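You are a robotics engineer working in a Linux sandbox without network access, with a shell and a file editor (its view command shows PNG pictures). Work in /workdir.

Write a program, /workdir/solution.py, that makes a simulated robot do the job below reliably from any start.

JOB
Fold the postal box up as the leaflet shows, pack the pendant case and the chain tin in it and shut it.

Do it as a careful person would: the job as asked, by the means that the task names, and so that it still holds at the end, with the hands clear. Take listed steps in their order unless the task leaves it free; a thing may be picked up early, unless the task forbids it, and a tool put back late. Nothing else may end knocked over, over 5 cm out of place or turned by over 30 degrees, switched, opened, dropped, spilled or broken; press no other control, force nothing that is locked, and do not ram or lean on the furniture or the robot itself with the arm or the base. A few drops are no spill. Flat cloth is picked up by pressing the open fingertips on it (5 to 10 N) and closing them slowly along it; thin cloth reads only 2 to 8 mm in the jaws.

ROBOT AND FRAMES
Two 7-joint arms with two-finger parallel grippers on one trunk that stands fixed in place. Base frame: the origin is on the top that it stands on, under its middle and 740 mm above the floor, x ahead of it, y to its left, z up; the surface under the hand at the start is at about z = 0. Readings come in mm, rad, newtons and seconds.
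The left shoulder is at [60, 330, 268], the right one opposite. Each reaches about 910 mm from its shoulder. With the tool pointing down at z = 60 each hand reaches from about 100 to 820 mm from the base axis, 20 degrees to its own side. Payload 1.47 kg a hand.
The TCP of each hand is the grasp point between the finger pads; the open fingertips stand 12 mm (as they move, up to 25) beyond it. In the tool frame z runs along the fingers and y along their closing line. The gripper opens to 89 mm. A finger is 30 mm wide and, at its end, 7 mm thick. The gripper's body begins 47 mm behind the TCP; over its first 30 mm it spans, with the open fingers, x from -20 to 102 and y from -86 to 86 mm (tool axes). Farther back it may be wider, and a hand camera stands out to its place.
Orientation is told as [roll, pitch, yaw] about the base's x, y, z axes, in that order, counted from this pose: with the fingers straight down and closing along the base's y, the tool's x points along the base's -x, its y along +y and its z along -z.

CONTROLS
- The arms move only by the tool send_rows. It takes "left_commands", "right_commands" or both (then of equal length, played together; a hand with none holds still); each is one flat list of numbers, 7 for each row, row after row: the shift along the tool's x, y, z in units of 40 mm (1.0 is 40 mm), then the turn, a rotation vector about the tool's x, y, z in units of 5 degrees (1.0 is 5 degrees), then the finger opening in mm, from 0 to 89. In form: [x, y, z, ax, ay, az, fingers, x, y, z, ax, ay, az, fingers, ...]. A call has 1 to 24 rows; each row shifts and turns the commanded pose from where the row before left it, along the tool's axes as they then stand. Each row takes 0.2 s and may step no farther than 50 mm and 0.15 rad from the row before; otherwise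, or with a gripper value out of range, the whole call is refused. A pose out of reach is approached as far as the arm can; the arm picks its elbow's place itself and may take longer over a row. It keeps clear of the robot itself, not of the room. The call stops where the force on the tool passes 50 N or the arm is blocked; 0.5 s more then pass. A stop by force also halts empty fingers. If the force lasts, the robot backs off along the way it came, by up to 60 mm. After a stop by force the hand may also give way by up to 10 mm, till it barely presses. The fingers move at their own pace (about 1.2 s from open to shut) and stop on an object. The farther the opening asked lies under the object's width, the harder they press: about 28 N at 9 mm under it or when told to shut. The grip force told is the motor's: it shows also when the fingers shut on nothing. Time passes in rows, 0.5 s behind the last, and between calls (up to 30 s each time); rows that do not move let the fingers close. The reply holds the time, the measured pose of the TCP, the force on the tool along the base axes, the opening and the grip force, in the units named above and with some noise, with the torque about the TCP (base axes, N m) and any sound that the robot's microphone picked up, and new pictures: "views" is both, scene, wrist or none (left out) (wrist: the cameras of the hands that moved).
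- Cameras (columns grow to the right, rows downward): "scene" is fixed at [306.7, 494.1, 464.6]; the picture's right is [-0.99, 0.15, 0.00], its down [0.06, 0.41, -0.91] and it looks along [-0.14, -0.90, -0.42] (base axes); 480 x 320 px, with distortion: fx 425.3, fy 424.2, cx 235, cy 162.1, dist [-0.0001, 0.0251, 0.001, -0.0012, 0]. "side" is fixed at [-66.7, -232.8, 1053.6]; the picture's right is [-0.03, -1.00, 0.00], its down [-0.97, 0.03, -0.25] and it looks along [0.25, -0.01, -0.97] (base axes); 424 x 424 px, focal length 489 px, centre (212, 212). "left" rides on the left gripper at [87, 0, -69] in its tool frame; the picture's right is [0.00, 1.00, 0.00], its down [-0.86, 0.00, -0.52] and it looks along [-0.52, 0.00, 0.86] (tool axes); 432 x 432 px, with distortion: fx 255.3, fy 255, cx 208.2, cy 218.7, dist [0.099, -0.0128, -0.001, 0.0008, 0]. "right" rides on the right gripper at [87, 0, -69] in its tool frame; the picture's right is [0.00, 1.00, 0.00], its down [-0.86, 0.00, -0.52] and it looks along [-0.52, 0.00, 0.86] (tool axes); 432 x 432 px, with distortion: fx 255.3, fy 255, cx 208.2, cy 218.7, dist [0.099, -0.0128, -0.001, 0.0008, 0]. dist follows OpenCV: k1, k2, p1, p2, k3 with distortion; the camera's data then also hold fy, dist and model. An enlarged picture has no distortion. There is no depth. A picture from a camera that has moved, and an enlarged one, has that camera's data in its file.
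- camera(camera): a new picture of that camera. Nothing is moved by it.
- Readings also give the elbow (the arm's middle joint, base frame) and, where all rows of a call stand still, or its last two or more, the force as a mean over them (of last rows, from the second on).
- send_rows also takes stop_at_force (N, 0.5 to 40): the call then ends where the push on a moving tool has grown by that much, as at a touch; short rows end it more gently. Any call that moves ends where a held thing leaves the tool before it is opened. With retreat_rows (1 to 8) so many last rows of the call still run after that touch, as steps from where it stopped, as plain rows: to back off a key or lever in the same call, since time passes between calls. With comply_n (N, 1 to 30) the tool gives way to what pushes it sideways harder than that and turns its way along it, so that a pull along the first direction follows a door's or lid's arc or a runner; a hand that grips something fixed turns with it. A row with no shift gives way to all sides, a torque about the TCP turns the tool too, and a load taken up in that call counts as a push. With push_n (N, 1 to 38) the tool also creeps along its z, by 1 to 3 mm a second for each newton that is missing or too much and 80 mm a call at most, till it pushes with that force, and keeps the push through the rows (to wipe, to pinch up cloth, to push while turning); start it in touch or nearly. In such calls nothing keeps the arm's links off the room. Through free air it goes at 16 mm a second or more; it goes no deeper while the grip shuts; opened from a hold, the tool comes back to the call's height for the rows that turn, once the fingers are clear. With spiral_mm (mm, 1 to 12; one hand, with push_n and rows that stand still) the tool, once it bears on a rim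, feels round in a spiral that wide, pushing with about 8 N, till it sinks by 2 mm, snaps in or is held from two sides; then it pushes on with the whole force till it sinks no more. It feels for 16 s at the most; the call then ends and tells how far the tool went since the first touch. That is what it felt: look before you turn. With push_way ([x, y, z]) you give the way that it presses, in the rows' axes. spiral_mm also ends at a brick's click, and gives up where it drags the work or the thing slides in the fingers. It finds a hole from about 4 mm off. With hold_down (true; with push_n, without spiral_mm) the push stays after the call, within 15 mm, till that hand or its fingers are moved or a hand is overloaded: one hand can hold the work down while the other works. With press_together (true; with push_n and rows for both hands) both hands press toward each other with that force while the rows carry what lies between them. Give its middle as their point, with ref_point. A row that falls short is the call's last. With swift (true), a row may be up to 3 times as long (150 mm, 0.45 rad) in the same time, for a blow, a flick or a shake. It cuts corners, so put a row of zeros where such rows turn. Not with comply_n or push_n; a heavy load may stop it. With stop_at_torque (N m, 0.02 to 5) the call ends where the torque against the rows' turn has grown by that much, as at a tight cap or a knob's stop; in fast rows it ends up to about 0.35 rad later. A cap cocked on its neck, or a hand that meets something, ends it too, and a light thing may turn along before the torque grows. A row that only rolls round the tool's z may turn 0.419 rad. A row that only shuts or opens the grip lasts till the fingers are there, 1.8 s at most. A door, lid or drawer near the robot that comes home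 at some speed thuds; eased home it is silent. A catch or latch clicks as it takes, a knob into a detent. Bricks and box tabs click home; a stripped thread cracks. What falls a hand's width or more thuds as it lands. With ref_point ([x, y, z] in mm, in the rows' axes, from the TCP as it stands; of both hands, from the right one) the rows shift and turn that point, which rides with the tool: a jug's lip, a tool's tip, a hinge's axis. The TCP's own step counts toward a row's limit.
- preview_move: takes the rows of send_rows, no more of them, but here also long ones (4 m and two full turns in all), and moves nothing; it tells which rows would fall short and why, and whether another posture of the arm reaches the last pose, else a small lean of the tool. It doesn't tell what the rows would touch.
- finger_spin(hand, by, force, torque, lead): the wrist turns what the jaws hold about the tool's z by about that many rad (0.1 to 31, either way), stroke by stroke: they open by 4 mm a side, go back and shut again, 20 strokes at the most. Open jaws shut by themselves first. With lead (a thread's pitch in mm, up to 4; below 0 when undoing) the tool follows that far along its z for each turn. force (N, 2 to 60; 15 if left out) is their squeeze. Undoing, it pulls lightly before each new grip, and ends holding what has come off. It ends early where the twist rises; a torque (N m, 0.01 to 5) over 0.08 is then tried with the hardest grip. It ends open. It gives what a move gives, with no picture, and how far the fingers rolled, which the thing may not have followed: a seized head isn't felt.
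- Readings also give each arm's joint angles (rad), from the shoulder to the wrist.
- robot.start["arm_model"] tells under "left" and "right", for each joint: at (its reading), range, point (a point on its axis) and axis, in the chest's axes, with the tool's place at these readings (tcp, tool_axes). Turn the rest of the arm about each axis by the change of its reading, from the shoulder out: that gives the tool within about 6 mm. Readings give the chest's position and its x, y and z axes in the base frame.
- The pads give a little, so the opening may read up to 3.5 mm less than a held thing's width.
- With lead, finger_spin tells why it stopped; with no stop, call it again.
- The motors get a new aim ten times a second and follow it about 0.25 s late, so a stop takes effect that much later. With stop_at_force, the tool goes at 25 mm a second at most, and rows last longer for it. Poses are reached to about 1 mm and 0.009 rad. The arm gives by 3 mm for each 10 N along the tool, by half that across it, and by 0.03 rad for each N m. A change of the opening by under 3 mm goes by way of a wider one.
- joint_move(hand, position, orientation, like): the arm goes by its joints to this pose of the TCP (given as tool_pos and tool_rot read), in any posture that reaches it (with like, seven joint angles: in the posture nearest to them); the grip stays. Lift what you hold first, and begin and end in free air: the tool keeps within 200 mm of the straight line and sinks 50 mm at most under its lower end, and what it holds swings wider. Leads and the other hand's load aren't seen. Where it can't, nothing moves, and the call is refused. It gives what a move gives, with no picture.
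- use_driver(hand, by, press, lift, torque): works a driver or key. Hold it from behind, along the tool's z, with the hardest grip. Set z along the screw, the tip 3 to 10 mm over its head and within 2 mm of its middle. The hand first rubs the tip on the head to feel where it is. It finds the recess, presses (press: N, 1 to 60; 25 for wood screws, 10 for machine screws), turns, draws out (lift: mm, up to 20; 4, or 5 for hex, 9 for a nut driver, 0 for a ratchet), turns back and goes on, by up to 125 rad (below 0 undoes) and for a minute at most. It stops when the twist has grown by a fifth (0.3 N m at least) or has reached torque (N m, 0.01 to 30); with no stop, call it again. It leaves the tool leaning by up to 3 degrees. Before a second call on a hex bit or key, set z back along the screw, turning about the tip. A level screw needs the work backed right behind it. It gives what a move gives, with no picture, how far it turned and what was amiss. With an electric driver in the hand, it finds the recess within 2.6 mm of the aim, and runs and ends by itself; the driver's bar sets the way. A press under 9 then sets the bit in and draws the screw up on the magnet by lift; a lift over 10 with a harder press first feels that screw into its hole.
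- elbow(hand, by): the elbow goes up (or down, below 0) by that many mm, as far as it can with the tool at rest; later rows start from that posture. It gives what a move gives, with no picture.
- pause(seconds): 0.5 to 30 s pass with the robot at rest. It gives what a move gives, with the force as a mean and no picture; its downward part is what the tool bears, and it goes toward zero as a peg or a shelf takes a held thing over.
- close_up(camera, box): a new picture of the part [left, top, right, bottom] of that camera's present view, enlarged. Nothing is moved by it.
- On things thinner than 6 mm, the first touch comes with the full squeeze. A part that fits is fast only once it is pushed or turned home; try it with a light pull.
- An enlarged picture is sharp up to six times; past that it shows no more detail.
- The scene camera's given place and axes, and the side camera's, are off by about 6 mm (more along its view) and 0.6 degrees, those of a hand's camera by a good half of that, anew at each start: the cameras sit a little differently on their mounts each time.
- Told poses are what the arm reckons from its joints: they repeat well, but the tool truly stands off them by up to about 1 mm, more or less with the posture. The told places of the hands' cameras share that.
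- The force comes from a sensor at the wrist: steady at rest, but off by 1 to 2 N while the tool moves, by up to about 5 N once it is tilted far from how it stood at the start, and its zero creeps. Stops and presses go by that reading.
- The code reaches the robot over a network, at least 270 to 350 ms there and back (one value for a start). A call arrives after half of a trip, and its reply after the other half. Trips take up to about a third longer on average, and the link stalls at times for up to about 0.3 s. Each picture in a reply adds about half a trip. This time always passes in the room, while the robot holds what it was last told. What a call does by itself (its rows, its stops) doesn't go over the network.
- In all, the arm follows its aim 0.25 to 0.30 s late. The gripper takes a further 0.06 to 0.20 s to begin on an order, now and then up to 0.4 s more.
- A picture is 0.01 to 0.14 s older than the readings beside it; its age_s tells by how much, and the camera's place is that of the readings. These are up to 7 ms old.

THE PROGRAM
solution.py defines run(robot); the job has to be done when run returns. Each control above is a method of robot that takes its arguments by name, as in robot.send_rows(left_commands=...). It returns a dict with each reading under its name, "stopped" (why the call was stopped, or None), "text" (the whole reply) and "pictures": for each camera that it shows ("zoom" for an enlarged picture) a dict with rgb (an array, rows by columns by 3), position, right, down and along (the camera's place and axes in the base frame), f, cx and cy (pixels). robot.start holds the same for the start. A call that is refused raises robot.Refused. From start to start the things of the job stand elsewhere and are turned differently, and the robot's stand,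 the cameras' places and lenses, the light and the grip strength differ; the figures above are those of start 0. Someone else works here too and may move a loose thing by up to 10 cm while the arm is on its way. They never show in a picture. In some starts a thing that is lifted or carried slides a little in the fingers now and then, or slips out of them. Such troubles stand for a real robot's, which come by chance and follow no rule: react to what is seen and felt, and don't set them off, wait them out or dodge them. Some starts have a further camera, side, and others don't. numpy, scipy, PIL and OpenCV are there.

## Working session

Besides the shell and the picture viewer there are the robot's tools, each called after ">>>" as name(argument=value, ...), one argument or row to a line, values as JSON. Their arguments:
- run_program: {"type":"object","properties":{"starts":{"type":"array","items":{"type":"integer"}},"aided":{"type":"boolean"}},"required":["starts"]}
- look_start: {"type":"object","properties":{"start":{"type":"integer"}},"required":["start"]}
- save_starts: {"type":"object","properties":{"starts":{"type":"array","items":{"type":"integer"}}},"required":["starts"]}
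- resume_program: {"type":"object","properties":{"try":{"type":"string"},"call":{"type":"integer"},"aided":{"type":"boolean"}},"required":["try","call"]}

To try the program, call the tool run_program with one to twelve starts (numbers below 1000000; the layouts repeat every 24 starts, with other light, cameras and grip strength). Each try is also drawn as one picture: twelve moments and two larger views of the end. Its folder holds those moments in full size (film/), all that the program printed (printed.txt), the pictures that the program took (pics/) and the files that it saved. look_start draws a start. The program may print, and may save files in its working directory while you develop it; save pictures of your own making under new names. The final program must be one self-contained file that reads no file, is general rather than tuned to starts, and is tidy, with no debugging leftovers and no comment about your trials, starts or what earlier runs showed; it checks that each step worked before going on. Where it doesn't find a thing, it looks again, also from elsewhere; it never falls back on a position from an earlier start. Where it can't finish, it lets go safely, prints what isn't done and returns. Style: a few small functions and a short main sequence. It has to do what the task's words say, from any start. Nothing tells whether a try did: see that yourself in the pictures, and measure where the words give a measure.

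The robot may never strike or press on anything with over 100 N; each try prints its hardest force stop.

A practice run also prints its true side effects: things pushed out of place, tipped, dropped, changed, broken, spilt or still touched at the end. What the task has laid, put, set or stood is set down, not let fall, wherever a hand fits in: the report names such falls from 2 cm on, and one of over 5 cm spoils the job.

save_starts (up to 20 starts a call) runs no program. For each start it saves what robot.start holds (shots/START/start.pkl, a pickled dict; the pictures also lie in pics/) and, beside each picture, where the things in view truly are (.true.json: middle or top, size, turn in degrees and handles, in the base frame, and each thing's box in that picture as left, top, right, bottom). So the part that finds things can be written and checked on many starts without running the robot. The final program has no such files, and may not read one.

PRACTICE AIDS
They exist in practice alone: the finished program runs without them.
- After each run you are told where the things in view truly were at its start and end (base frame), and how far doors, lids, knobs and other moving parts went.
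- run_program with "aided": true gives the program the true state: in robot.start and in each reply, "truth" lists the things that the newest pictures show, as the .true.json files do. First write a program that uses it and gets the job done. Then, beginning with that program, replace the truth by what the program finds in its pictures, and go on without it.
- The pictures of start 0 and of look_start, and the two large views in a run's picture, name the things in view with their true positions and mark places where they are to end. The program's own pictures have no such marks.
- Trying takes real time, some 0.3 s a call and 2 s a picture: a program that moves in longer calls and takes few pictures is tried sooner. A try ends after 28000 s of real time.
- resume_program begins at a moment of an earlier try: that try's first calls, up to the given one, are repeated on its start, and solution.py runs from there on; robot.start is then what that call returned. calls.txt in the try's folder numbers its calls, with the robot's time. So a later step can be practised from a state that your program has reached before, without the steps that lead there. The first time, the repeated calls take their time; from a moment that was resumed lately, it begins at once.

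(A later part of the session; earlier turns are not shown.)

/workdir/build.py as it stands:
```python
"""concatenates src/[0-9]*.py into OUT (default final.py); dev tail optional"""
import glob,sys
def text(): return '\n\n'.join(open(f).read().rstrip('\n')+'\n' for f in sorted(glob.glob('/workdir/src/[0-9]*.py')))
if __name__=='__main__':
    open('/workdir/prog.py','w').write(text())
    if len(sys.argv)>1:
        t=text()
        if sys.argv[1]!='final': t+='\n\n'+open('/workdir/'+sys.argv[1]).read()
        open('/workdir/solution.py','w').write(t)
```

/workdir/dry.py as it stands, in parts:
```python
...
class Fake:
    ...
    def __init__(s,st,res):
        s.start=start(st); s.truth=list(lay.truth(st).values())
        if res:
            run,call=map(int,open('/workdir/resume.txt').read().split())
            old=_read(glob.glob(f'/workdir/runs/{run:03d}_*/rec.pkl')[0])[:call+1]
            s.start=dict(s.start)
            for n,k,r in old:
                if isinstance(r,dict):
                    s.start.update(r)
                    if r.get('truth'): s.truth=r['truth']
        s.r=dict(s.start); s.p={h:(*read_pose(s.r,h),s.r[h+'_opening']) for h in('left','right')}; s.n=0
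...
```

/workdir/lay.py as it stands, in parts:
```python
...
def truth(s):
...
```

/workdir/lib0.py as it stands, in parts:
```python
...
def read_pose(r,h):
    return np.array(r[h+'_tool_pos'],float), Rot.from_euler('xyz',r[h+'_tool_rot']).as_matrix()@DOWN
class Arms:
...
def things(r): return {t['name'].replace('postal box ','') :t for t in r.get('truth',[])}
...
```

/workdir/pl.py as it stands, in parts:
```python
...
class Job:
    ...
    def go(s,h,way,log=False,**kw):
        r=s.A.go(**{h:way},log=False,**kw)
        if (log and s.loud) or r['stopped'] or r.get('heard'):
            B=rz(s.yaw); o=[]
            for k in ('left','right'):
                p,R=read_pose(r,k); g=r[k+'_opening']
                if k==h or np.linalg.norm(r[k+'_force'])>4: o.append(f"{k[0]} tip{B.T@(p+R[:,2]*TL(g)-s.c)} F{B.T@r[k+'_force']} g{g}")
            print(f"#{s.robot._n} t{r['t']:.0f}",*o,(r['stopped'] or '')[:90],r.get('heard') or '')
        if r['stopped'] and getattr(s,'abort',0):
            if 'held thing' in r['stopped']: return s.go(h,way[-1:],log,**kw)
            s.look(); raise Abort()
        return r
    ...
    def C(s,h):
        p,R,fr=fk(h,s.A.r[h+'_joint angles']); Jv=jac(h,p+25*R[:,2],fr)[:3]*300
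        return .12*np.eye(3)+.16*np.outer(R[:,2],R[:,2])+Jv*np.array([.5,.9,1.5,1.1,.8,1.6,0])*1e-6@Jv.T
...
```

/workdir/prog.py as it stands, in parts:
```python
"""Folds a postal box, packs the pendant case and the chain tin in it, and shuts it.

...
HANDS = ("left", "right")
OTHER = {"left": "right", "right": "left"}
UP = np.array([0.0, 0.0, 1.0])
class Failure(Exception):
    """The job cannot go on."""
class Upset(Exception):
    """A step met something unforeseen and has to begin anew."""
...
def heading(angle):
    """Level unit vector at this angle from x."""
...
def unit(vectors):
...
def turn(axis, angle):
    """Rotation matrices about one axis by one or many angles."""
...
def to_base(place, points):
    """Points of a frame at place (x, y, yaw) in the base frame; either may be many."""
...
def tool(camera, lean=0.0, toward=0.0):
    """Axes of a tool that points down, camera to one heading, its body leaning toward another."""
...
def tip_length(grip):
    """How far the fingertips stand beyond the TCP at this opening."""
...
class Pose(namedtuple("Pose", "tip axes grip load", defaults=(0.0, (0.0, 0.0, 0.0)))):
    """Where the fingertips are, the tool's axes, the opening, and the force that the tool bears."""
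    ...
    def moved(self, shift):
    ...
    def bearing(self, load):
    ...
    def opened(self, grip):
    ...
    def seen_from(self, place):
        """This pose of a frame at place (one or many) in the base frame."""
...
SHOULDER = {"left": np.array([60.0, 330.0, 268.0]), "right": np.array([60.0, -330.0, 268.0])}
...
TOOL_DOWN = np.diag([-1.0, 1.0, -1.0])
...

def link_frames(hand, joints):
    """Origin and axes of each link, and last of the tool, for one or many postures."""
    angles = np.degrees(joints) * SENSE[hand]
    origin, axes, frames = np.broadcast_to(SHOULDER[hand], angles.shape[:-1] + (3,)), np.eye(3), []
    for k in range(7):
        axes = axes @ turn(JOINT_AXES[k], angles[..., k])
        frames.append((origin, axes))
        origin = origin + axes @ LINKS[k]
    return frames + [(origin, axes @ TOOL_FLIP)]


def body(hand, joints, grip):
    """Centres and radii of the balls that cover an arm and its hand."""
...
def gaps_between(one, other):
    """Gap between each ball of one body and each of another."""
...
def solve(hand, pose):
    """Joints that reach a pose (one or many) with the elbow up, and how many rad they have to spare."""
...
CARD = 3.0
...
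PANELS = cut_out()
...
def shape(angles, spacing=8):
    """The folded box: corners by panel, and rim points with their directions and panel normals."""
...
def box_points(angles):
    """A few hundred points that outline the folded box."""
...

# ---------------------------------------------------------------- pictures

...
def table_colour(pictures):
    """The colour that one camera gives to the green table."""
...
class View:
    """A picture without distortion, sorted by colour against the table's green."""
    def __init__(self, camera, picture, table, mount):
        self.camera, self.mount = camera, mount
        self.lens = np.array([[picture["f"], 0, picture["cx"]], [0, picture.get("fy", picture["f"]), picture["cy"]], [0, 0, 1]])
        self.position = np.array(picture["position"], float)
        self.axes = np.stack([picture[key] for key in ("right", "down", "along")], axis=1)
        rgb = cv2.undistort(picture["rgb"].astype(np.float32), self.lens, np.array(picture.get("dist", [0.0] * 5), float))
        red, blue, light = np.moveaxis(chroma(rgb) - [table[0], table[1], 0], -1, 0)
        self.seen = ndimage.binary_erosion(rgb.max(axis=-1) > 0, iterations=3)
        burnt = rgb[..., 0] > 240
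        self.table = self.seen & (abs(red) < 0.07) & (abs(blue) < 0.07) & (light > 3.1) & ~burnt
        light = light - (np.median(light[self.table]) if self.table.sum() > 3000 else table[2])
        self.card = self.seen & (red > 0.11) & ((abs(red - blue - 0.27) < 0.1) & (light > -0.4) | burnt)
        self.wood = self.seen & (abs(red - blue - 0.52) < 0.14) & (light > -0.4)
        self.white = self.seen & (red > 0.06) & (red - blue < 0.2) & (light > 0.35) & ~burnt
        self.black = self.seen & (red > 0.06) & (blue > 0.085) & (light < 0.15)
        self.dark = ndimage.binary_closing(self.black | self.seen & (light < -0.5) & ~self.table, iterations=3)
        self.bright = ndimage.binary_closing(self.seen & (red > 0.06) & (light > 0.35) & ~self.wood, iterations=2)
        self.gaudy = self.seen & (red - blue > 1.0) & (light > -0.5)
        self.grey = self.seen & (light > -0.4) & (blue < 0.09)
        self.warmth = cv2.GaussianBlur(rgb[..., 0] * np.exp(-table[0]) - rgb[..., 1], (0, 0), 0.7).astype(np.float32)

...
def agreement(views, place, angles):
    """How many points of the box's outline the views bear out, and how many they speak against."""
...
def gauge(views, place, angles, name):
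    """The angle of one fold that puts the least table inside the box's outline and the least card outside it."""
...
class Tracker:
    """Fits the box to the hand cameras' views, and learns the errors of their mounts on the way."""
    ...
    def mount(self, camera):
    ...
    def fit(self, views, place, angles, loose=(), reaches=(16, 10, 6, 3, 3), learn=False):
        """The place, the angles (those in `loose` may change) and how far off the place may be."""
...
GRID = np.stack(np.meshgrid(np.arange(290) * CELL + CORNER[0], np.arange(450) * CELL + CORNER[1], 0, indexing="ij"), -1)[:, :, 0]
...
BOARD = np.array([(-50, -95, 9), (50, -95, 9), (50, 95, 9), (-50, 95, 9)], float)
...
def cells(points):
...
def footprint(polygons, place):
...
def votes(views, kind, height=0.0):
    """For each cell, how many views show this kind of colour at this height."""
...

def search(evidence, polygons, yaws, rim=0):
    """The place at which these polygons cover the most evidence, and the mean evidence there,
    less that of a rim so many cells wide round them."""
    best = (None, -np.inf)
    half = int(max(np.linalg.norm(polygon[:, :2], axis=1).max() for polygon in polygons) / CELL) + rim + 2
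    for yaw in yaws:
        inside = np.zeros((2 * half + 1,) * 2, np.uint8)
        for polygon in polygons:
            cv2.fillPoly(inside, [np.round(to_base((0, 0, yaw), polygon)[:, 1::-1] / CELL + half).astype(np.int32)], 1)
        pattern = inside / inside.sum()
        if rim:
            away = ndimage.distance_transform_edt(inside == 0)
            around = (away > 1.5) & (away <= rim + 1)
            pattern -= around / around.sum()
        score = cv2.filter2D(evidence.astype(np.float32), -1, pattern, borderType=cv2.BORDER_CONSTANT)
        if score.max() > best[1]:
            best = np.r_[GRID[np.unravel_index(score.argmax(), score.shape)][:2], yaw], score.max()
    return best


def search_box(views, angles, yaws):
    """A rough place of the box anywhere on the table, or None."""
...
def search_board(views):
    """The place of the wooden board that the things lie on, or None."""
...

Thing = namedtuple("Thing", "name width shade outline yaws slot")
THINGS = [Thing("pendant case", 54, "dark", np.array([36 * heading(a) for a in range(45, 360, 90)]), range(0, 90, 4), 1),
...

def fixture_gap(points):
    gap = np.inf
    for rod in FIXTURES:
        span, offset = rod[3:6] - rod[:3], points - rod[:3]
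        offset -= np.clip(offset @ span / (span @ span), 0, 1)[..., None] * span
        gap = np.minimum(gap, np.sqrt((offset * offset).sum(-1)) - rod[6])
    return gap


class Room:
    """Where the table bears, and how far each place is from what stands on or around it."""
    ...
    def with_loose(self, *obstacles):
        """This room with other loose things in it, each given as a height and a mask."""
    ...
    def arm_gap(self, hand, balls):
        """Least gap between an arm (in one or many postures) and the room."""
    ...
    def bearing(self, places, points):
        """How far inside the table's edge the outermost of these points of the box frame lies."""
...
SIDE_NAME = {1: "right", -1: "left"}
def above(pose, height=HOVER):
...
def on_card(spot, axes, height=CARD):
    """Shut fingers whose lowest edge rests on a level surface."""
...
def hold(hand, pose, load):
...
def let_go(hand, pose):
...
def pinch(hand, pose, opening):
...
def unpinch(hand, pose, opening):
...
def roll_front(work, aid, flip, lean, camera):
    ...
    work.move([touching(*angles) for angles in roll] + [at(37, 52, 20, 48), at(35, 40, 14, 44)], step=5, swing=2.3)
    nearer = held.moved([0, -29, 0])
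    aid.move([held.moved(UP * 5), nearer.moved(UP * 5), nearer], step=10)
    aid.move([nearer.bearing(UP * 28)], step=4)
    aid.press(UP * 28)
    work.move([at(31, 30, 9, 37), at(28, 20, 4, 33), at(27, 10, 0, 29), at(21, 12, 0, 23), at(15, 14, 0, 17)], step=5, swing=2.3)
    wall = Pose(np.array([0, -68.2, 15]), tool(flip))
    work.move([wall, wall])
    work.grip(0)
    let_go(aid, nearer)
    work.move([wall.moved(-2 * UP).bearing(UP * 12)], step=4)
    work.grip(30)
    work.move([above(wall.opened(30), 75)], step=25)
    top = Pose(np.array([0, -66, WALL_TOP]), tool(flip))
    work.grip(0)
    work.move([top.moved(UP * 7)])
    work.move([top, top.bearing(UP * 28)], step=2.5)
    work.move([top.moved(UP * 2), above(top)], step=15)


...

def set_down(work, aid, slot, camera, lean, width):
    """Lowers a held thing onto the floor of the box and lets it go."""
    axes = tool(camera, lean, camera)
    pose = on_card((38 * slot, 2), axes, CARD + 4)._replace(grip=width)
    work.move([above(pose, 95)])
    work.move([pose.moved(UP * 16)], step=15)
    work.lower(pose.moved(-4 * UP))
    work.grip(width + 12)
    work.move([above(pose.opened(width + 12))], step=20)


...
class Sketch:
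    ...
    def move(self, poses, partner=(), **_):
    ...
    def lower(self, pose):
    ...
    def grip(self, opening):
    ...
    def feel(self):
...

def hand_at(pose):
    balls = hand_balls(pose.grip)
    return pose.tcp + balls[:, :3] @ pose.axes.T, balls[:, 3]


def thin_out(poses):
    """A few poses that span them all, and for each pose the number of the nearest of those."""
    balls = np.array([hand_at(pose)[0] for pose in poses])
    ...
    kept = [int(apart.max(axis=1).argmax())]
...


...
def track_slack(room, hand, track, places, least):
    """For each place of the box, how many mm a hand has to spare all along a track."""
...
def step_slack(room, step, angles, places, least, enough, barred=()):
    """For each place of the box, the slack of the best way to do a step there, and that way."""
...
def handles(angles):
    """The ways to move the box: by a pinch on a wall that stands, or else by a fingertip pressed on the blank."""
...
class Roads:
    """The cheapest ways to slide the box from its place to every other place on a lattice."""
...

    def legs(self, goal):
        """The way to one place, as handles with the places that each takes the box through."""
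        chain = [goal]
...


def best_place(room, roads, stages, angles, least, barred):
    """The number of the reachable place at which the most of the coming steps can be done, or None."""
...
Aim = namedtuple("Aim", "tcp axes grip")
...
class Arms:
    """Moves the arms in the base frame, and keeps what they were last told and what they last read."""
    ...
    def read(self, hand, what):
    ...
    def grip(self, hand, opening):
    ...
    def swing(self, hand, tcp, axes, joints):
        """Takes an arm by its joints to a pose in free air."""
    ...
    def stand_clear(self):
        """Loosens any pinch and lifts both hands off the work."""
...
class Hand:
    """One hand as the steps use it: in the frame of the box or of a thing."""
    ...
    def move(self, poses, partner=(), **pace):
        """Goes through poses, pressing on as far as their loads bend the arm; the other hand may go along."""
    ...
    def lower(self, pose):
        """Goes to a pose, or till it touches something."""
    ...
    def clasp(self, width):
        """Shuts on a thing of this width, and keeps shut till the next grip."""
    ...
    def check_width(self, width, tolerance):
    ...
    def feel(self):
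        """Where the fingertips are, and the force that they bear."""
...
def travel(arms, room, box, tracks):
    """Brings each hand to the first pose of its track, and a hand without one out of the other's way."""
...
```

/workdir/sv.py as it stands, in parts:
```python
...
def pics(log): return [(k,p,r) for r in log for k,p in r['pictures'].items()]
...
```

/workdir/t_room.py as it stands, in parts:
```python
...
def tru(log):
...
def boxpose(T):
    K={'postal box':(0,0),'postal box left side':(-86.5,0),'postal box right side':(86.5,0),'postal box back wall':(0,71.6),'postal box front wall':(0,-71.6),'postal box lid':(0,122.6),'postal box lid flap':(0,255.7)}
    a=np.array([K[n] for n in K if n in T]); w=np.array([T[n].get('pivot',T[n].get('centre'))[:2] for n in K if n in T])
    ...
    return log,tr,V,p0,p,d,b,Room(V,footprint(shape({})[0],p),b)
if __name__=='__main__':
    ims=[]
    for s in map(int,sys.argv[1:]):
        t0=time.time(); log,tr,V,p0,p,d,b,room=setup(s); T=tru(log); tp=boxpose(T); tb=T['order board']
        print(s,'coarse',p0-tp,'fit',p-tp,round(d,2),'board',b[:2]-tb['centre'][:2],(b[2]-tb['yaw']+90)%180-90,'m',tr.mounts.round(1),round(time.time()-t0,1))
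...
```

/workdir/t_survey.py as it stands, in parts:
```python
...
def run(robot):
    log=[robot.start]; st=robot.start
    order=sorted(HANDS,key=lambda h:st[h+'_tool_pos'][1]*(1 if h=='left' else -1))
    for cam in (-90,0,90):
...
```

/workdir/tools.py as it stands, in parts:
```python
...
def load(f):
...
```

```bash
cd /workdir; python3 - <<'E'
p='src/4_room.py'; t=open(p).read()
old=t[t.index("Thing = namedtuple"):t.index("def fixture_gap")]
new='''# A thing shows as a patch of one shade, whose middle lies at about one level whether it is on the board or not.
Thing = namedtuple("Thing", "name width shade level outline yaws slot")
THINGS = [Thing("pendant case", 54, "dark", 15, np.array([37 * heading(a) for a in range(45, 360, 90)]), range(0, 90, 3), 1),
          Thing("chain tin", 49, "bright", 24, np.array([23 * heading(a) for a in range(0, 360, 15)]), [0], -1)]


def search_thing(views, thing, allowed):
    """The place of a thing among the allowed cells, as the view that shows it best has it, or None."""
    bare = votes(views, "table", thing.level) + votes(views, "wood", thing.level) > 0
    allowed = allowed & ~ndimage.binary_erosion(bare, iterations=2)
    place, score = max((search(votes([view], thing.shade, thing.level), [thing.outline], thing.yaws, 4, allowed) for view in views),
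                       key=lambda found: found[1])
    return place if score > 0.84 else None


'''
t=t.replace(old,new)
t=t.replace("def search(evidence, polygons, yaws, rim=0):","def search(evidence, polygons, yaws, rim=0, allowed=True):")
t=t.replace("borderType=cv2.BORDER_CONSTANT)\n","borderType=cv2.BORDER_CONSTANT) * allowed\n")
t=t.replace("""    less that of a rim so many cells wide round them.\"\"\"""","""    less that of a rim so many cells wide round them. Only the allowed cells count as places.\"\"\"""")
open(p,'w').write(t)

p='src/5_steps.py'; t=open(p).read()
old=t[t.index("def set_down"):]
new='''def grasp(spot, floor, camera, lean, width):
    """Fingers that hold a thing which lies on this floor."""
    return on_card(spot, tool(camera, lean, camera), floor + 4)._replace(grip=width)


def pick_up(work, aid, floor, **grasping):
    pose = grasp((0, 0), floor, **grasping)
    wide = pose.opened(pose.grip + 24)
    work.move([above(wide)])
    work.move([wide.moved(UP * 24)], step=20)
    work.lower(wide)
    excess = work.feel()[0][2] - pose.tip[2]
    if excess > 12:
        raise Upset("a finger came down on something")
    work.move([wide.moved(UP * max(excess - 2, 0))])
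    work.clasp(pose.grip)
    work.move([above(pose, 80)], step=15)
    work.check_width(pose.grip, 6)


def set_down(work, aid, spot, floor, **grasping):
    """Lowers a held thing till it lies on the floor, and lets it go."""
    pose = grasp(spot, floor, **grasping)
    work.move([above(pose, 85)])
    work.move([pose.moved(UP * 22)], step=15)
    work.lower(pose.moved(-6 * UP))
    work.check_width(pose.grip, 6)
    work.grip(pose.grip + 14)
    work.move([above(pose.opened(pose.grip + 14))], step=20)


def drag(work, aid, pose, places):
    """A fingertip pressed on the flat blank draws it along, though not all the way."""
    hold(work, pose, UP * 8)
    work.move([pose.seen_from(place).bearing(UP * 8) for place in places], step=16)
    work.move([above(pose.seen_from(places[-1]))], step=20)


def slide(work, aid, pose, places):
    """Takes the box through these places by a wall that stands."""
    pinch(work, pose, 45)
    work.check_width(4, 8)
    work.move([pose.moved(UP / 2).seen_from(place) for place in places], step=16, swing=4)
    unpinch(work, pose.seen_from(places[-1]), 45)


# A step has ways to be done, the angles that it leaves, and the least angles that show it done.
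Step = namedtuple("Step", "name act options result proof thing", defaults=(None,))
STEEP = [dict(lean=lean, camera=0) for lean in (27, 35)]


def varied(options, **choices):
    return [{**option, **dict(zip(choices, values))} for values in product(*choices.values()) for option in options]


def holds(*distances):
    leans = [dict(lean=lean, toward=toward) for lean, toward in ((20, 0), (0, 0), (22, 45), (22, -45), (25, 85), (25, -85), (32, 0))]
    return varied(leans, distance=distances, camera=(0, 45, -45, 90, -90, 130, -130))


def packing(thing):
    """The step that puts a thing into the box, by the grasps that fit between its walls."""
    spot, walls = (38 * thing.slot, 2), box_points({"left side": 90, "right side": 90, "front wall": 90, "wall top": 90, "inner wall": 90})
    grasps = varied([dict(width=thing.width)], lean=(0, -15, 12, -28, 20, 26), camera=(0, 180) if len(thing.yaws) > 1 else (0, 180, 30, -30, 150, -150))
    grasps = [way for way in grasps if gaps_between(hand_at(grasp(spot, CARD, **way)), (walls, np.zeros(len(walls)))).min() > 2]
    return Step(thing.name, partial(set_down, spot=spot, floor=CARD), grasps, {}, {}, thing)


SIDES = [Step(f"{name} side", partial(fold_side, side=side), varied(holds(108, 130), along=(0, 35, -35)),
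              {f"{name} side": 90, f"{name} front ear": -25, f"{name} back ear": -25}, {f"{name} side": 78}) for side, name in SIDE_NAME.items()]
EARS = [Step(f"{name} {word} ear", partial(fold_ear, side=side, end=end), varied([{}], lean=(15, 25), camera=(0, 30, -30, 60, -60)),
             {f"{name} {word} ear": 85}, {f"{name} {word} ear": 50})
        for side, name in SIDE_NAME.items() for end, word in ((-1, "front"), (1, "back"))]
FRONT = Step("front wall", raise_front, STEEP, {"front wall": 45, "wall top": 8, "inner wall": 8}, {"front wall": 22})
ROLL = Step("inner wall", roll_front, varied(STEEP, flip=(0, 180)), {"front wall": 90, "wall top": 90, "inner wall": 90},
            {"front wall": 80, "wall top": 60, "inner wall": 60})
WINGS = [Step(f"{name} wing", partial(fold_wing, side=side), holds(110, 128), {f"{name} wing": 90}, {f"{name} wing": 78})
         for side, name in SIDE_NAME.items()]
FLAP = Step("flap", fold_flap, holds(80, 100), {"flap": 45}, {"flap": 28})
BACK = Step("back wall", raise_back, varied([{}], lean=(35, 25), side=(1, -1)), {"back wall": 29}, {"back wall": 18})
SHUT = Step("lid", shut_lid, varied([{}], flip=(0, 180)), {"back wall": 90, "lid": 88, "flap": 90}, {"back wall": 80, "lid": 75, "flap": 75})
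FLUSH = Step("lid's edge", press_lid, varied([{}], camera=(-90, 90, -60, -120, 60, 120)), {"lid": 90}, {"lid": 84})
STAGES = [SIDES, EARS, [FRONT], [ROLL], WINGS + [FLAP], [BACK], [packing(thing) for thing in THINGS], [SHUT], [FLUSH]]
'''
t=t.replace(old,new)
t=t.replace("""    work.grip(0)
    let_go(aid, nearer)
""","""    work.grip(0)
    work.check_width(9, 4)
    let_go(aid, nearer)
""")
open(p,'w').write(t)
p='src/6_plan.py'; t=open(p).read()
old=t[t.index("def hand_at"):t.index("def thin_out")]; t=t.replace(old,''); open(p,'w').write(t)
p='src/1_arm.py'; t=open(p).read()
t=t.replace("def link_frames",old+"def link_frames"); open(p,'w').write(t)
E
cat > src/9_job.py <<'E'
# ---------------------------------------------------------------- keeping track

class Sight:
    """What is known of the room, the box and the things, and the looks that keep it true."""

    def __init__(self, arms):
        self.arms, self.tracker = arms, Tracker()
        self.room, self.place, self.angles, self.board, self.things = None, None, {}, None, {}
        self.colours = {}

    def pictures(self):
        return [(hand, self.arms.robot.camera(camera=hand)["pictures"][hand]) for hand in HANDS]

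    def views(self, pictures=None):
        return [View(hand, picture, self.colours[hand], self.tracker.mount(hand)) for hand, picture in pictures or self.pictures()]

    def survey(self):
        """Maps the table from high postures; these are safe before anything is known."""
        order = sorted(HANDS, key=lambda hand: self.arms.pose(hand).tip[1] * np.sign(SHOULDER[hand][1]))
        pictures = []
        for lookouts in ((230, -90), (230, 0), (230, 90)), ((150, 45), (300, -45)):
            for (y, camera), hand in product(lookouts, order):
                pose = Pose(np.array([310, y * np.sign(SHOULDER[hand][1]), 318]), tool(camera * np.sign(SHOULDER[hand][1])), 89)
                self.arms.swing(hand, pose.tcp, pose.axes, solve(hand, pose)[0])
                pictures += self.pictures() if hand == order[-1] else []
            self.colours = {hand: table_colour([picture for camera, picture in pictures if camera == hand]) for hand in HANDS}
            views = self.views(pictures)
            guess = search_box(views, {}, range(-180, 180, 5))
            if guess is not None and self.recognise(views, [guess]):
                self.board = search_board(views)
                self.room = Room(views, footprint(shape({})[0], self.place), self.board)
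                self.spot_things(views)
                return
        raise Failure("the flat box is not to be seen")

    def obstacle(self):
        return to_base(self.place, box_points(self.angles))

    def peer(self, spot, camera):
        """Views from high above a spot, with the camera near the given heading if there is room for that."""
        offsets = np.array(list(product((0, -70, 70), (0, -70, 70), range(-180, 180, 30))), float)
        places, pose = offsets + [spot[0], spot[1], camera], Pose(UP * 240, tool(0), 80)
        liking = -np.linalg.norm(offsets * [1, 1, 0.6], axis=1) / 10
        scores = np.array([np.minimum(track_slack(self.room, hand, [pose], places, 0), 30) * 2 + liking for hand in HANDS])
        k, best = np.unravel_index(scores.argmax(), scores.shape)
        if scores.max() > 0:
            travel(self.arms, self.room, self.obstacle(), {HANDS[k]: [pose.seen_from(places[best])]})
            self.arms.grip(HANDS[k], pose.grip)
        return self.views()

    def recognise(self, views, guesses, unsure=None):
        """Fits the box to the views, starting from the best guess; tells whether they bear the fit out."""
        angles = {**self.angles, **(unsure or {})}
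        place = max(guesses, key=lambda guess: np.subtract(*agreement(views, self.tracker.fit(views, guess, angles, reaches=(16, 8))[0], angles))) \
            if len(guesses) > 1 else guesses[0]
        if unsure:
            place = self.tracker.fit(views, place, angles, list(unsure), reaches=(16, 8, 4))[0]
            for name in list(unsure) * 2:
                angles[name] = gauge(views, place, angles, name)
        loose = [name for name, angle in angles.items() if angle]
        place, angles, doubt = self.tracker.fit(views, place, angles, loose)
        good, bad = agreement(views, place, angles)
        if doubt > 4 or good < max(15, 2.5 * bad):
            return False
        self.place, self.angles, _ = self.tracker.fit(views, place, angles, loose, reaches=(3,), learn=True)
        return True

    def follow_box(self, guesses=None, unsure=None):
        """Finds the box where it is expected, or else by looks from several sides."""
        guesses = guesses or [self.place]
        if self.recognise(self.views(), guesses, unsure):
            return
        views, (x, y, yaw) = [], guesses[-1]
        for dx, dy, camera in ((0, 0, 0), (0, 0, 90), (0, 0, -90), (0, 150, 45), (0, -150, -45)):
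            views += self.peer((x + dx, y + dy), camera)
            found = search_box(views, {**self.angles, **(unsure or {})}, yaw + np.arange(-60, 61, 5))
            if self.recognise(views, guesses + ([] if found is None else [found]), unsure):
                return
        raise Failure("the box is not to be seen")

    def spot_things(self, views, things=THINGS):
        """Notes the things that these views show, and returns the last one's place."""
        allowed = (self.room.support > 0) & (fixture_gap(GRID) > 5)
        for thing in things:
            place = search_thing(views, thing, allowed)
            if place is not None:
                self.things[thing.name] = place
        return place

    def find_thing(self, thing):
        """Looks for a thing where it last was, round there, on the board and all over the table."""
        known = [place[:2] for place in (self.things.pop(thing.name, None), self.board, self.place) if place is not None]
        spots = known + [known[0] + 110 * heading(a)[:2] for a in (0, 90, 180, 270)] + list(product((180, 380), (-550, -200, 200, 550)))
        for k, spot in enumerate(spots):
            if self.spot_things(self.peer(spot, 70 * k), [thing]) is not None:
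                return
        raise Failure(f"the {thing.name} is not to be seen")

    def floor_under(self, place):
        on_board = self.board is not None and footprint([BOARD], self.board)[cells(place)]
        return BOARD[0, 2] if on_board else CARD * footprint(shape(self.angles)[0], self.place)[cells(place)]


# ---------------------------------------------------------------- the job

class Moved(Upset):
    """Something is no longer where it was."""


class Job:
    """Works through the stages, and moves the box whenever the next step has no room."""

    def __init__(self, robot):
        self.arms = Arms(robot)
        self.sight = Sight(self.arms)
        self.stages = [list(stage) for stage in STAGES]
        self.barred, self.moves = set(), 0

    def approach(self, plan, hand, place):
        """Brings the hands to where a plan begins, given the place of its frame."""
        tracks = {h: [pose.seen_from(place) for pose in [first] + track] for h, first, track in zip((hand, OTHER[hand]), plan.firsts, plan.tracks)}
        travel(self.arms, self.sight.room, self.sight.obstacle(), tracks)

    def approach_box(self, plan, hand):
        before = self.sight.place
        self.approach(plan, hand, before)
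        self.sight.follow_box()
        if np.linalg.norm((self.sight.place - before) * [1, 1, 3]) > 15:
            raise Moved("the box has been moved")
        self.approach(plan, hand, self.sight.place) if self.far_from(plan, hand) else None

    def far_from(self, plan, hand):
        return any(np.linalg.norm(hand_at(first.seen_from(self.sight.place))[0][-5:] - hand_at(self.arms.pose(h))[0][-5:], axis=1).max() > 35
                   for h, first in zip((hand, OTHER[hand]), plan.firsts))

    def act(self, act, option, hand, place):
        act(Hand(self.arms, hand, place), Hand(self.arms, OTHER[hand], place), **option)

    def picks(self, thing):
        """For each hand and lean with which a thing can be picked up, the best plan for that."""
        sight = self.sight
        place, ways = sight.things[thing.name], {}
        others = [(30.0, footprint([other.outline], sight.things[other.name])) for other in THINGS if other is not thing and other.name in sight.things]
        room = sight.room.with_loose(*others, *((panel[:, 2].max(), footprint([panel], sight.place)) for panel in shape(sight.angles)[0] if panel[:, 2].max() > 9))
        options = varied([dict(width=thing.width, floor=sight.floor_under(place))], lean=(0, -15, 12, -28, 20, 26), camera=range(0, 360, 90 if len(thing.yaws) > 1 else 30))
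        for plan, hand in product((draft(pick_up, option) for option in options), HANDS):
            slack = min(track_slack(room, hand, plan.tracks[0], place[None], 0)[0], 30)
            if slack > ways.get((hand, plan.option["lean"]), (3,))[0]:
                ways[hand, plan.option["lean"]] = slack, plan
        best = max([slack for slack, _ in ways.values()], default=0)
        return {key: plan for key, (slack, plan) in ways.items() if slack >= min(best, 12)}

    def unusable(self):
        """The ways of doing steps that have failed here, or whose grasp cannot pick their thing up."""
        barred = set(self.barred)
        for step in (step for stage in self.stages for step in stage if step.thing and step.name in self.sight.things):
            picks = self.picks(step.thing)
            barred |= {(step.name, repr(option), hand) for option, hand in product(step.options, HANDS) if (hand, option["lean"]) not in picks}
        return barred

    def fetch(self, thing, hand, lean):
        """Picks a thing up, and returns the means to put it back."""
        sight = self.sight
        plan, before = self.picks(thing)[hand, lean], sight.things[thing.name]
        self.approach(plan, hand, before)
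        self.arms.grip(hand, plan.firsts[0].grip)
        place = sight.spot_things([view for view in sight.views() if view.camera == hand], [thing])
        if place is None:
            sight.find_thing(thing)
        if place is None or np.linalg.norm(place[:2] - before[:2]) > 20 or abs((place[2] - before[2] + 45) % 90 - 45) > 15:
            raise Moved(f"the {thing.name} has been moved")
        place = np.r_[place[:2], before[2] + (place[2] - before[2] + 45) % 90 - 45]
        self.put_back = partial(self.lay_back, plan, hand, place)
        self.act(pick_up, plan.option, hand, place)

    def lay_back(self, plan, hand, place):
        self.approach(plan, hand, place)
        self.act(partial(set_down, spot=(0, 0)), plan.option, hand, place)

    def do(self, step, plan, hand):
        sight = self.sight
        if step.thing:
            self.fetch(step.thing, hand, plan.option["lean"])
        self.approach_box(plan, hand)
        self.unsure = step.result
        self.act(step.act, plan.option, hand, sight.place)
        sight.follow_box(unsure=step.result)
        self.unsure = {}
        short = [name for name, least in step.proof.items() if sight.angles[name] < least]
        if short:
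            raise Short(f"the {short[0]} is not folded far enough")
        sight.things.pop(step.name, None)
        self.stages[0].remove(step)
        print(f"done: {step.name}")

    def shift(self, handle, places):
        """Moves the box through these places by one handle."""
        sight, act = self.sight, slide if handle.turns else drag
        places = np.array(places if handle.turns else places[:9])

        def option():
            offsets = places - sight.place
            return dict(pose=handle.pose, places=np.c_[(offsets * [1, 1, 0] @ turn(UP, sight.place[2]))[:, :2], offsets[:, 2] * handle.turns])

        self.approach_box(draft(act, option()), handle.hand)
        start = sight.place
        self.act(act, option(), handle.hand, start)
        sight.follow_box([start + (places[-1] - start) * part for part in ((1,) if handle.turns else (0.4, 0.6, 1, 0.8))])

    def make_room(self):
        """Moves the box to where the coming steps have room; tells whether there is such a place."""
        sight, barred = self.sight, self.unusable() - self.barred
        for least in (14, 9, 3):
            roads = Roads(sight.room, sight.place, sight.angles, min(least, 8))
            goal = best_place(sight.room, roads, self.stages, sight.angles, least, barred)
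            if goal is not None:
                break
        else:
            return False
        target, self.barred = roads.places[goal], set()
        for _ in range(14):
            self.shift(*roads.legs(goal)[0])
            if roads.apart(sight.place, target) < 9:
                break
            roads = Roads(sight.room, sight.place, sight.angles, min(least, 8))
            goal = np.argmin(np.where(np.isfinite(roads.cost), roads.apart(roads.places, target), np.inf))
            if roads.cost[goal] == 0:
                break
        return True

    def advance(self):
        """Does one step of the present stage, or else moves the box."""
        sight = self.sight
        for step in self.stages[0]:
            if step.thing and step.name not in sight.things:
                sight.find_thing(step.thing)
        barred = self.unusable() if self.stages[0][0].thing else self.barred
        ways = [(step, *step_slack(sight.room, step, sight.angles, sight.place[None], 3, 25, barred)) for step in self.stages[0]]
        step, (slack,), (way,) = max(ways, key=lambda way: way[1][0])
        if slack < 8 and self.moves < 4:
            self.moves += 1
            if self.make_room():
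                return
        if slack < 3:
            raise Failure(f"there is no room for the {step.name}")
        try:
            self.do(step, *way)
        except (Moved, Short):
            raise
        except Upset:
            self.barred.add((step.name, repr(way[0].option), way[1]))
            raise
        self.moves = 0

    def recover(self):
        """Gets the hands free after an upset, and looks at what has come of it."""
        self.arms.stand_clear()
        if self.arms.carrier and self.arms.pose(self.arms.carrier).grip > 30:
            self.put_back()
        self.arms.carrier = None
        self.sight.follow_box(unsure=self.unsure)
        self.unsure = {}

    def work(self):
        self.unsure, upsets, shaken = {}, 0, False
        self.sight.survey()
        while self.stages:
            try:
                if shaken:
                    self.recover()
                shaken = False
                self.advance()
            except Upset as upset:
                print(f"anew: {upset}")
                upsets, shaken = upsets + 1, True
                if upsets > 14:
                    raise Failure("too much has gone wrong") from upset
            self.stages = [stage for stage in self.stages if stage]

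    def finish(self):
        """Sets down what is held and takes the hands away."""
        try:
            self.arms.stand_clear()
            if self.arms.carrier:
                self.put_back()
            if self.sight.room:
                travel(self.arms, self.sight.room, self.sight.obstacle(), {})
        except Upset as upset:
            print(f"the hands stay where they are: {upset}")


class Short(Upset):
    """A fold has not come far enough."""


def run(robot):
    job = Job(robot)
    try:
        job.work()
    except (Failure, Upset) as failure:
        print(f"giving up, {failure}; not done:", ", ".join(step.name for stage in job.stages for step in stage))
    job.finish()
E
python3 - <<'E'
p='/workdir/src/6_plan.py'; t=open(p).read()
t=t.replace('''    def legs(self, goal):''','''    def apart(self, places, target):
        """How far places are from a target, in what the handles can make good."""
        turned = (places[..., 2] - target[2] + 180) % 360 - 180
        return np.hypot(np.linalg.norm((places - target)[..., :2], axis=-1), 2 * turned * self.handles[0].turns)

    def legs(self, goal):''')
open(p,'w').write(t)
E
python3 build.py; python3 -c "
import prog
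print([(s.name,[(o['lean'],o['camera']) for o in s.options]) for s in prog.STAGES[6]])"
```

```text
[('pendant case', [(0, 0), (0, 180), (-15, 0), (-15, 180), (12, 0), (12, 180), (-28, 0), (-28, 180), (20, 0), (26, 0)]), ('chain tin', [(0, 0), (0, 180), (0, 30), (0, -30), (0, 150), (0, -150), (-15, 0), (-15, 180), (-15, 150), (-15, -150), (12, 0), (12, 180), (12, 30), (12, -30), (12, 150), (12, -150), (-28, 0), (-28, 180), (-28, -150), (20, 180), (20, 30), (26, 180)])]
```

```bash
cd /workdir; cat > dry2.py <<'E'
"""dev: whole program on a kinematic stand-in with drawn pictures. usage: dry2.py LAYOUT..."""
import sys,io,time,traceback,contextlib
from t_room import *
import prog
np.set_printoptions(precision=0,suppress=True)
class Fake:
    class Refused(Exception): pass
    def __init__(s,n):
        log=survey(n); s.start=log[0]; s.old=[(k,p) for k,p,r in pics(log[1:]) if k in HANDS]; T=tru(log)
        s.col={c:table_colour([p for k,p in s.old if k==c]) for c in HANDS}
        s.place=boxpose(T); s.angles={}; s.r=dict(s.start); s.t=0; s.n=0; s.worst=[]; s.job=None; s.ctx=''
        b=T['order board']; s.board=np.r_[b['centre'][:2],b['yaw']]; s.things={t.name:np.r_[T[t.name]['centre'][:2],b['yaw']] for t in THINGS}
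        s.p={h:[np.array(s.r[h+'_tool_pos']),Rotation.from_euler('xyz',s.r[h+'_tool_rot']).as_matrix()@TOOL_DOWN,s.r[h+'_opening'],np.array(s.r[h+'_joint angles'])] for h in HANDS}
    def out(s):
        r=dict(stopped=None,t=s.t); s.n+=1
        for h,(p,R,g,q) in s.p.items():
            r.update({h+'_tool_pos':p,h+'_tool_rot':Rotation.from_matrix(R@TOOL_DOWN).as_euler('xyz'),h+'_opening':g,h+'_force':np.zeros(3),h+'_joint angles':q})
        return r
    def chk(s,kind):
        B={h:body(h,s.p[h][3],s.p[h][2]) for h in HANDS}; g=gaps_between(*B.values()).min(); s.worst.append((g,'arms',kind,s.ctx))
        if s.job.sight.room and 'case' not in s.ctx and 'tin' not in s.ctx:
            for h in HANDS: s.worst.append((s.job.sight.room.arm_gap(h,B[h]),'room',kind,s.ctx))
        if kind=='jm':
            box=to_base(s.place,box_points(s.angles))
            for h in HANDS: s.worst.append((gaps_between(B[h],(box,np.zeros(len(box)))).min(),'box',kind,s.ctx))
    def send_rows(s,left_commands=None,right_commands=None,**kw):
        rows={h:np.reshape(c,(-1,7)) for h,c in(('left',left_commands),('right',right_commands)) if c}
        n={len(c) for c in rows.values()}; assert len(n)==1; n=n.pop(); s.t+=.2*n+.9
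        for i in range(n):
            for h,c in rows.items():
                w=c[i]; p,R,g,q=s.p[h]; assert n<=24 and np.linalg.norm(w[:3])*40<=50 and np.radians(np.linalg.norm(w[3:6])*5)<=.15 and 0<=w[6]<=89
                p,R=p+R@w[:3]*40,R@Rotation.from_rotvec(np.radians(w[3:6]*5)).as_matrix(); g=max(w[6],50) if s.job.arms.carrier==h else w[6]
                q,sp=solve(h,Pose(p+R[:,2]*tip_length(g),R,g)); s.worst.append((sp*250,'reach','rows',s.ctx)); s.p[h]=[p,R,g,q]
            s.chk('rows')
        return s.out()
    def joint_move(s,hand,position,orientation,like):
        q0=s.p[hand][3]; s.t+=1.7+1.05*abs(like-q0).max()
        for q in np.linspace(q0,like,25): s.p[hand][3]=q; s.chk('jm')
        s.p[hand][:2]=np.array(position),Rotation.from_euler('xyz',orientation).as_matrix()@TOOL_DOWN
        return s.out()
    def pause(s,seconds): s.t+=seconds; return s.out()
    def camera(s,camera):
        s.t+=.6; s.n+=1
        for i,(k,p) in enumerate(s.old):
            if k==camera: return dict(pictures={k:s.old.pop(i)[1]})
        p,R=s.p[camera][:2]; c=s.col[camera]
        pic=dict(position=p+R@[87,0,-69],right=R[:,1],down=R@unit(np.array([-.86,0,-.52])),along=R@unit(np.array([-.52,0,.86])),f=255,cx=216,cy=216)
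        colour=lambda r,b,l:tuple(float(x) for x in np.minimum(np.exp(np.array([c[0]+r,0,c[1]+b])+np.log(90)+l),255))
        im=np.zeros((432,432,3),np.uint8); im[:]=colour(0,0,0); A=np.stack([pic[k] for k in('right','down','along')],1)
        def poly(P,col):
            L=(P-pic['position'])@A; cv2.fillPoly(im,[np.round((L[:,:2]/np.maximum(L[:,2:],10)*255+216)*16).astype(np.int32)],col,cv2.LINE_AA,4)
        poly(to_base(s.board,BOARD),colour(.32,-.19,.3))
        for P in shape(s.angles)[0]: poly(to_base(s.place,P),colour(.2,-.04,.7))
        for t in THINGS:
            if t.name in s.things: poly(to_base(s.things[t.name],t.outline*1.06+UP*t.level),colour(.14,.12,-.4) if t.slot>0 else colour(.16,.03,.8))
        return dict(pictures={camera:dict(pic,rgb=im)})
prog.compliance=lambda h,q:np.zeros((3,3)); Hand.press=lambda s,l:np.zeros(3); Hand.check_width=lambda s,*a:None
_act,_do=Job.act,Job.do
def act(j,a,option,hand,place):
    f=j.arms.robot; name=getattr(a,'func',a).__name__; f.log.append(f'{name[:5]}' if name in('slide','drag','nudge') else ''); _act(j,a,option,hand,place)
    if a in (slide,drag):
        d=option['places'][-1]*(1 if a is slide else .7); f.place=np.r_[to_base(f.place,np.array([[d[0],d[1],0]]))[0,:2],f.place[2]+d[2]]; f.log[-1]=f"{name[0].upper()}{hand[0]}"
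    elif name=='nudge':
        d=prog.nudged(**option)*[1,1,.85]; f.place=np.r_[to_base(f.place,np.array([[d[0],d[1],0]]))[0,:2],f.place[2]+d[2]]; f.log[-1]=f"N{hand[0]}"
    elif a is pick_up: f.things.pop(f.step.name)
    else: f.angles.update(f.step.result); f.log.append(''.join(w[0] for w in f.step.name.split())+':'+hand[0]+(f'@{f.place}' if f.place is not f.last else '')); f.last=f.place
def do(j,step,*a): j.arms.robot.step=step; j.arms.robot.ctx=step.name; _do(j,step,*a); j.arms.robot.ctx='after '+step.name.split()[0]
Job.act,Job.do=act,do
_init=Job.__init__
def init(j,robot): _init(j,robot); robot.job=j
Job.__init__=init
def one(n):
    f=Fake(n); f.log=[]; f.last=None; t=time.time(); o=io.StringIO()
    with contextlib.redirect_stdout(o):
        try: prog.run(f)
        except Exception: print(traceback.format_exc()[-900:])
    w={}
    for g,*k in sorted(f.worst,key=lambda x:x[0]):
        if g<6: w.setdefault((k[0],k[1]),(round(g),k[2]))
    txt=[l for l in o.getvalue().splitlines() if not l.startswith('done')]
    return f"{n}: cpu {time.time()-t:.0f} sim {f.t:.0f} calls {f.n} "+' '.join(x for x in f.log if x and ('-v' in sys.argv or ':' not in x)).replace('  ',' ')+(f'\n   tight {w}' if w else '')+''.join('\n   '+l for l in txt)
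if __name__=='__main__':
    from multiprocessing import Pool
    with Pool(2) as P:
        for o in P.imap(one,[int(a) for a in sys.argv[1:] if a[0]!='-']): print(o,flush=True)
E
export OMP_NUM_THREADS=1 OPENBLAS_NUM_THREADS=1; timeout 550 python3 dry2.py -v 1 19
```

```text
1: cpu 66 sim 822 calls 458 Dr Dr rs:r@[160. 186. -79.] Sl ls:r@[279. 185. -4.] rfe:r rbe:l Sl lfe:r@[378. 346. -4.] lbe:l fw:r Sl iw:l@[318. 344. 184.] f:r Sl lw:l@[158. 464. 229.] rw:r Sl Sl bw:l@[315. 146. 364.] ct:r pc:l l:l le:l
19: cpu 97 sim 795 calls 447 Dr Dr Dl Dl ls:l@[ 248. -109.  24.] rs:l Sl rfe:l@[389. 70. 271.] rbe:l lfe:r lbe:l fw:l iw:r Sr rw:r@[249. 70. 624.] f:l lw:l bw:l pc:r ct:r Sr l:l@[ 370. -130. 706.] le:l
```

```bash
cd /workdir; df -h /workdir | tail -1; cat > tail.py <<'E'
# ======== development tail ========
import pickle,os,sys,glob,time,traceback,zlib
np.set_printoptions(precision=1,suppress=True,linewidth=200)
class Spy:
    def __init__(s,robot):
        s._r=robot; s.Refused=robot.Refused; s.start=robot.start; s.n=0; s.t=robot.start.get('t',0); s.truth={}; s.f=open('log.txt','w'); s.looks=open('looks.pkl','wb'); s.aided='truth' in robot.start; s.job=None; s.shots=[]
    def say(s,*a): print(f'#{s.n} t{s.t:.0f}',*a,file=s.f,flush=True)
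    def __getattr__(s,name):
        def call(**kw):
            s.n+=1
            try: r=getattr(s._r,name)(**kw)
            except s._r.Refused as e: s.say('REFUSED',name,str(e)[:200]); raise
            s.t=r.get('t',s.t)
            if name=='camera':
                for t in r.get('truth',[]): s.truth[t['name'].replace('postal box ','')]=t
                return r
            s.truth={}; o=[]
            pl=s.job.sight.place if s.job.sight.place is not None else np.zeros(3); B=turn(UP,pl[2])
            for h in HANDS:
                if h+'_commands' in kw or kw.get('hand')==h or np.linalg.norm(r[h+'_force'])>6:
                    R=Rotation.from_euler('xyz',r[h+'_tool_rot']).as_matrix()@TOOL_DOWN; g=r[h+'_opening']
                    e=np.linalg.norm(np.array(r[h+'_tool_pos'])-s.job.arms.aims[h].tcp)
                    o.append(f"{h[0]} {(r[h+'_tool_pos']+R[:,2]*tip_length(g)-pl*[1,1,0])@B} F{r[h+'_force']@B} g{g} e{e:.0f}"+(f" q3={r[h+'_joint angles'][2]:.1f}" if abs(r[h+'_joint angles'][2])>.25 else ''))
            s.say('  ',name[:2],*o,('STOP '+r['stopped'][:110]) if r['stopped'] else '',('HEARD '+str(r['heard'])) if r.get('heard') else '')
            return r
        return call
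def true_state(T):
    A={('flap' if k=='lid flap' else k.replace('lid wing','wing')):t['now'] for k,t in T.items() if 'now' in t}
    K={'postal box':(0,0),'left side':(-86.5,0),'right side':(86.5,0),'back wall':(0,71.6),'front wall':(0,-71.6)}
    if abs(A.get('back wall',9))<3: K['lid']=(0,122.6)
    a=np.array([K[n] for n in K if n in T]); w=np.array([T[n].get('pivot',T[n].get('centre'))[:2] for n in K if n in T])
    if len(a)<3: return (np.r_[T['postal box']['centre'][:2],T['postal box']['yaw']] if 'postal box' in T else np.full(3,np.nan)),A
    a0,w0=a-a.mean(0),w-w.mean(0); y=np.degrees(np.arctan2((a0[:,0]*w0[:,1]-a0[:,1]*w0[:,0]).sum(),(a0*w0).sum()))
    return np.r_[w.mean(0)-turn(UP,y)[:2,:2]@a.mean(0),y],A
def short(k): return ''.join(w[0] for w in k.split()) if ' ' in k else k
def wrap(cls,name):
    def deco(f):
        old=getattr(cls,name); setattr(cls,name,lambda s,*a,**k:f(old,s,*a,**k))
    return deco
@wrap(View,'__init__')
def _(old,s,camera,picture,table,mount):
    old(s,camera,picture,table,mount); s.raw=(camera,{**{k:v for k,v in picture.items() if k!='rgb'},'png':cv2.imencode('.png',picture['rgb'])[1]},table)
@wrap(Sight,'recognise')
def _(old,s,views,guesses,unsure=None):
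    r=s.arms.robot; before=(dict(s.angles),s.tracker.mounts.copy(),s.tracker.certainty.copy()); ok=old(s,views,guesses,unsure)
    if r.aided and unsure: r.camera(camera='scene')
    tp,A=true_state(r.truth); e=(s.place-tp) if ok else np.full(3,np.nan); e[2]=(e[2]+180)%360-180
    pickle.dump(dict(n=r.n,raw=[v.raw for v in views],guesses=guesses,unsure=unsure,before=before,ok=ok,place=s.place,angles=s.angles,true=(tp,A),T=r.truth),r.looks); r.looks.flush()
    r.say('LOOK',len(views),'ok' if ok else 'FAIL',s.place,'err',e@turn(UP,tp[2]) if r.aided else '','agree',*(agreement(views,s.place,s.angles) if ok else ()),
          ' '.join(f"{short(k)}={s.angles.get(k,0):.0f}/{A.get(k,np.nan):.0f}" for k in PANELS if unsure and (k in unsure or abs(A.get(k,s.angles.get(k,0))-s.angles.get(k,0))>10)))
    return ok
@wrap(Sight,'spot_things')
def _(old,s,views,things=THINGS):
    r=s.arms.robot; p=old(s,views,things)
    pickle.dump(dict(n=r.n,raw=[v.raw for v in views],things=[t.name for t in things],T=r.truth,found=p),r.looks); r.looks.flush()
    r.say('SPOT',*[(t.name,s.things.get(t.name),r.truth.get(t.name,{}).get('centre'),r.truth.get(t.name,{}).get('yaw')) for t in things],'last',p); return p
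@wrap(Job,'act')
def _(old,s,act,option,hand,place):
    s.arms.robot.say('ACT',getattr(act,'func',act).__name__,{k:v for k,v in getattr(act,'keywords',{}).items()},hand,{k:(v[-1] if k=='places' else v.tip if k=='pose' else v) for k,v in option.items()})
    old(s,act,option,hand,place)
@wrap(Job,'advance')
def _(old,s):
    r=s.arms.robot; g=s.sight; r.say('SNAP',[x.name for x in s.stages[0]])
    if not os.path.exists('room.pkl'): pickle.dump(g.room.__dict__,open('room.pkl','wb'))
    pickle.dump(dict(sight={k:v for k,v in g.__dict__.items() if k not in('arms','tracker','room')},tracker=g.tracker.__dict__,stages=[[x.name for x in st] for st in s.stages],
                     aims={h:tuple(a) for h,a in s.arms.aims.items()},reading={k:v for k,v in s.arms.reading.items() if k!='pictures'}),open(f'snap{r.n}.pkl','wb'))
    try: old(s)
    except (Upset,Failure) as e:
        r.say('!!',type(e).__name__,e); r.ups=r.__dict__.get('ups',0)+(not isinstance(e,Moved))
        if r.ups>=MAX_UPSETS: raise Failure('dev limit')
        raise
@wrap(Job,'__init__')
def _(old,s,robot): old(s,robot); robot.job=s
@wrap(Sight,'survey')
def _(old,s):
    r=s.arms.robot
    if r.start.get('t',1)==0: return old(s)
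    folder,n=open('/workdir/resume.txt').read().split(); folder=glob.glob(f'/workdir/runs/{folder}*')[0]
    d=pickle.load(open(f'{folder}/snap{n}.pkl','rb')); s.__dict__.update(d['sight']); s.tracker.__dict__.update(d['tracker']); r.n=int(n)
    s.room=Room.__new__(Room); s.room.__dict__.update(pickle.load(open(f'{folder}/room.pkl','rb')))
    s.arms.aims={h:Aim(*a) for h,a in d['aims'].items()}; s.arms.reading=d['reading']
    by={x.name:x for st in STAGES for x in st}; r.job.stages=[[by[k] for k in st] for st in d['stages']]
MAX_UPSETS=4
_run=run
def run(robot):
    spy=Spy(robot)
    try: _run(spy)
    except Exception: spy.say(traceback.format_exc()); print('CRASH')
    if spy.aided:
        for c in spy.start['pictures'] if 0 else ('scene','left','right'): spy.camera(camera=c)
        spy.say('END',*true_state(spy.truth))
E
sed -i 's/^        print(f"done: {step.name}")\n//' src/9_job.py; python3 - <<'E'
p='/workdir/src/9_job.py'; t=open(p).read()
t=t.replace('        print(f"done: {step.name}")\n',''); open(p,'w').write(t)
E
python3 build.py tail.py; export OMP_NUM_THREADS=1 OPENBLAS_NUM_THREADS=1; timeout 570 python3 dry2.py 0 2 3 7 9 13 14 17 | cut -c1-400
```

```text
/dev/vda        252G  2.3G   79G   3% /
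0: cpu 84 sim 777 calls 428 Dl Dr Dr Sl Sr Sl
2: cpu 100 sim 750 calls 443 Dr Dr Sr Sr Sl
   tight {('room', 'jm'): (1, 'after flap')}
   anew: there is no free way for the arms
   anew: there is no free way for the arms
   anew: there is no free way for the arms
   anew: there is no free way for the arms
   anew: there is no free way for the arms
   anew: there is no free way for the arms
   anew: there is no free way for the arms
   anew: there is no free way for the arms
   anew: there is no free way for the arms
   anew: there is no free way for the arms
   anew: there is no free way for the arms
   anew: there is no free way for the arms
   anew: there is no free way for the arms
   anew: there is no free way for the arms
   anew: there is no free way for the arms
   giving up, too much has gone wrong; not done: pendant case, chain tin, lid, lid's edge
3: cpu 77 sim 731 calls 406 Sr Sl Sl Sl
7: cpu 71 sim 744 calls 397 Sr Sr Sr
9: cpu 91 sim 814 calls 455 Dr Dr Dr Sr Sr Sr Sl
   anew: the lid is not folded far enough
13: cpu 159 sim 873 calls 502 Dr Dr Dr Dr Sr Sl Sl
   tight {('room', 'jm'): (-6, 'left wing')}
   anew: there is no free way for the arms
   anew: there is no free way for the arms
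   anew: there is no free way for the arms
   anew: there is no free way for the arms
   anew: there is no free way for the arms
   anew: there is no free way for the arms
   anew: there is no free way for the arms
   anew: there is no free way for the arms
   anew: there is no free way for the arms
   anew: there is no free way for the arms
   anew: there is no free way for the arms
   anew: there is no free way for the arms
   anew: there is no free way for the arms
   anew: there is no free way for the arms
   anew: there is no free way for the arms
   giving up, too much has gone wrong; not done: pendant case, chain tin, lid, lid's edge
14: cpu 82 sim 742 calls 408 Sr Sr Sr Sr
17: cpu 85 sim 739 calls 406 Sl Sl Sl Sr
```

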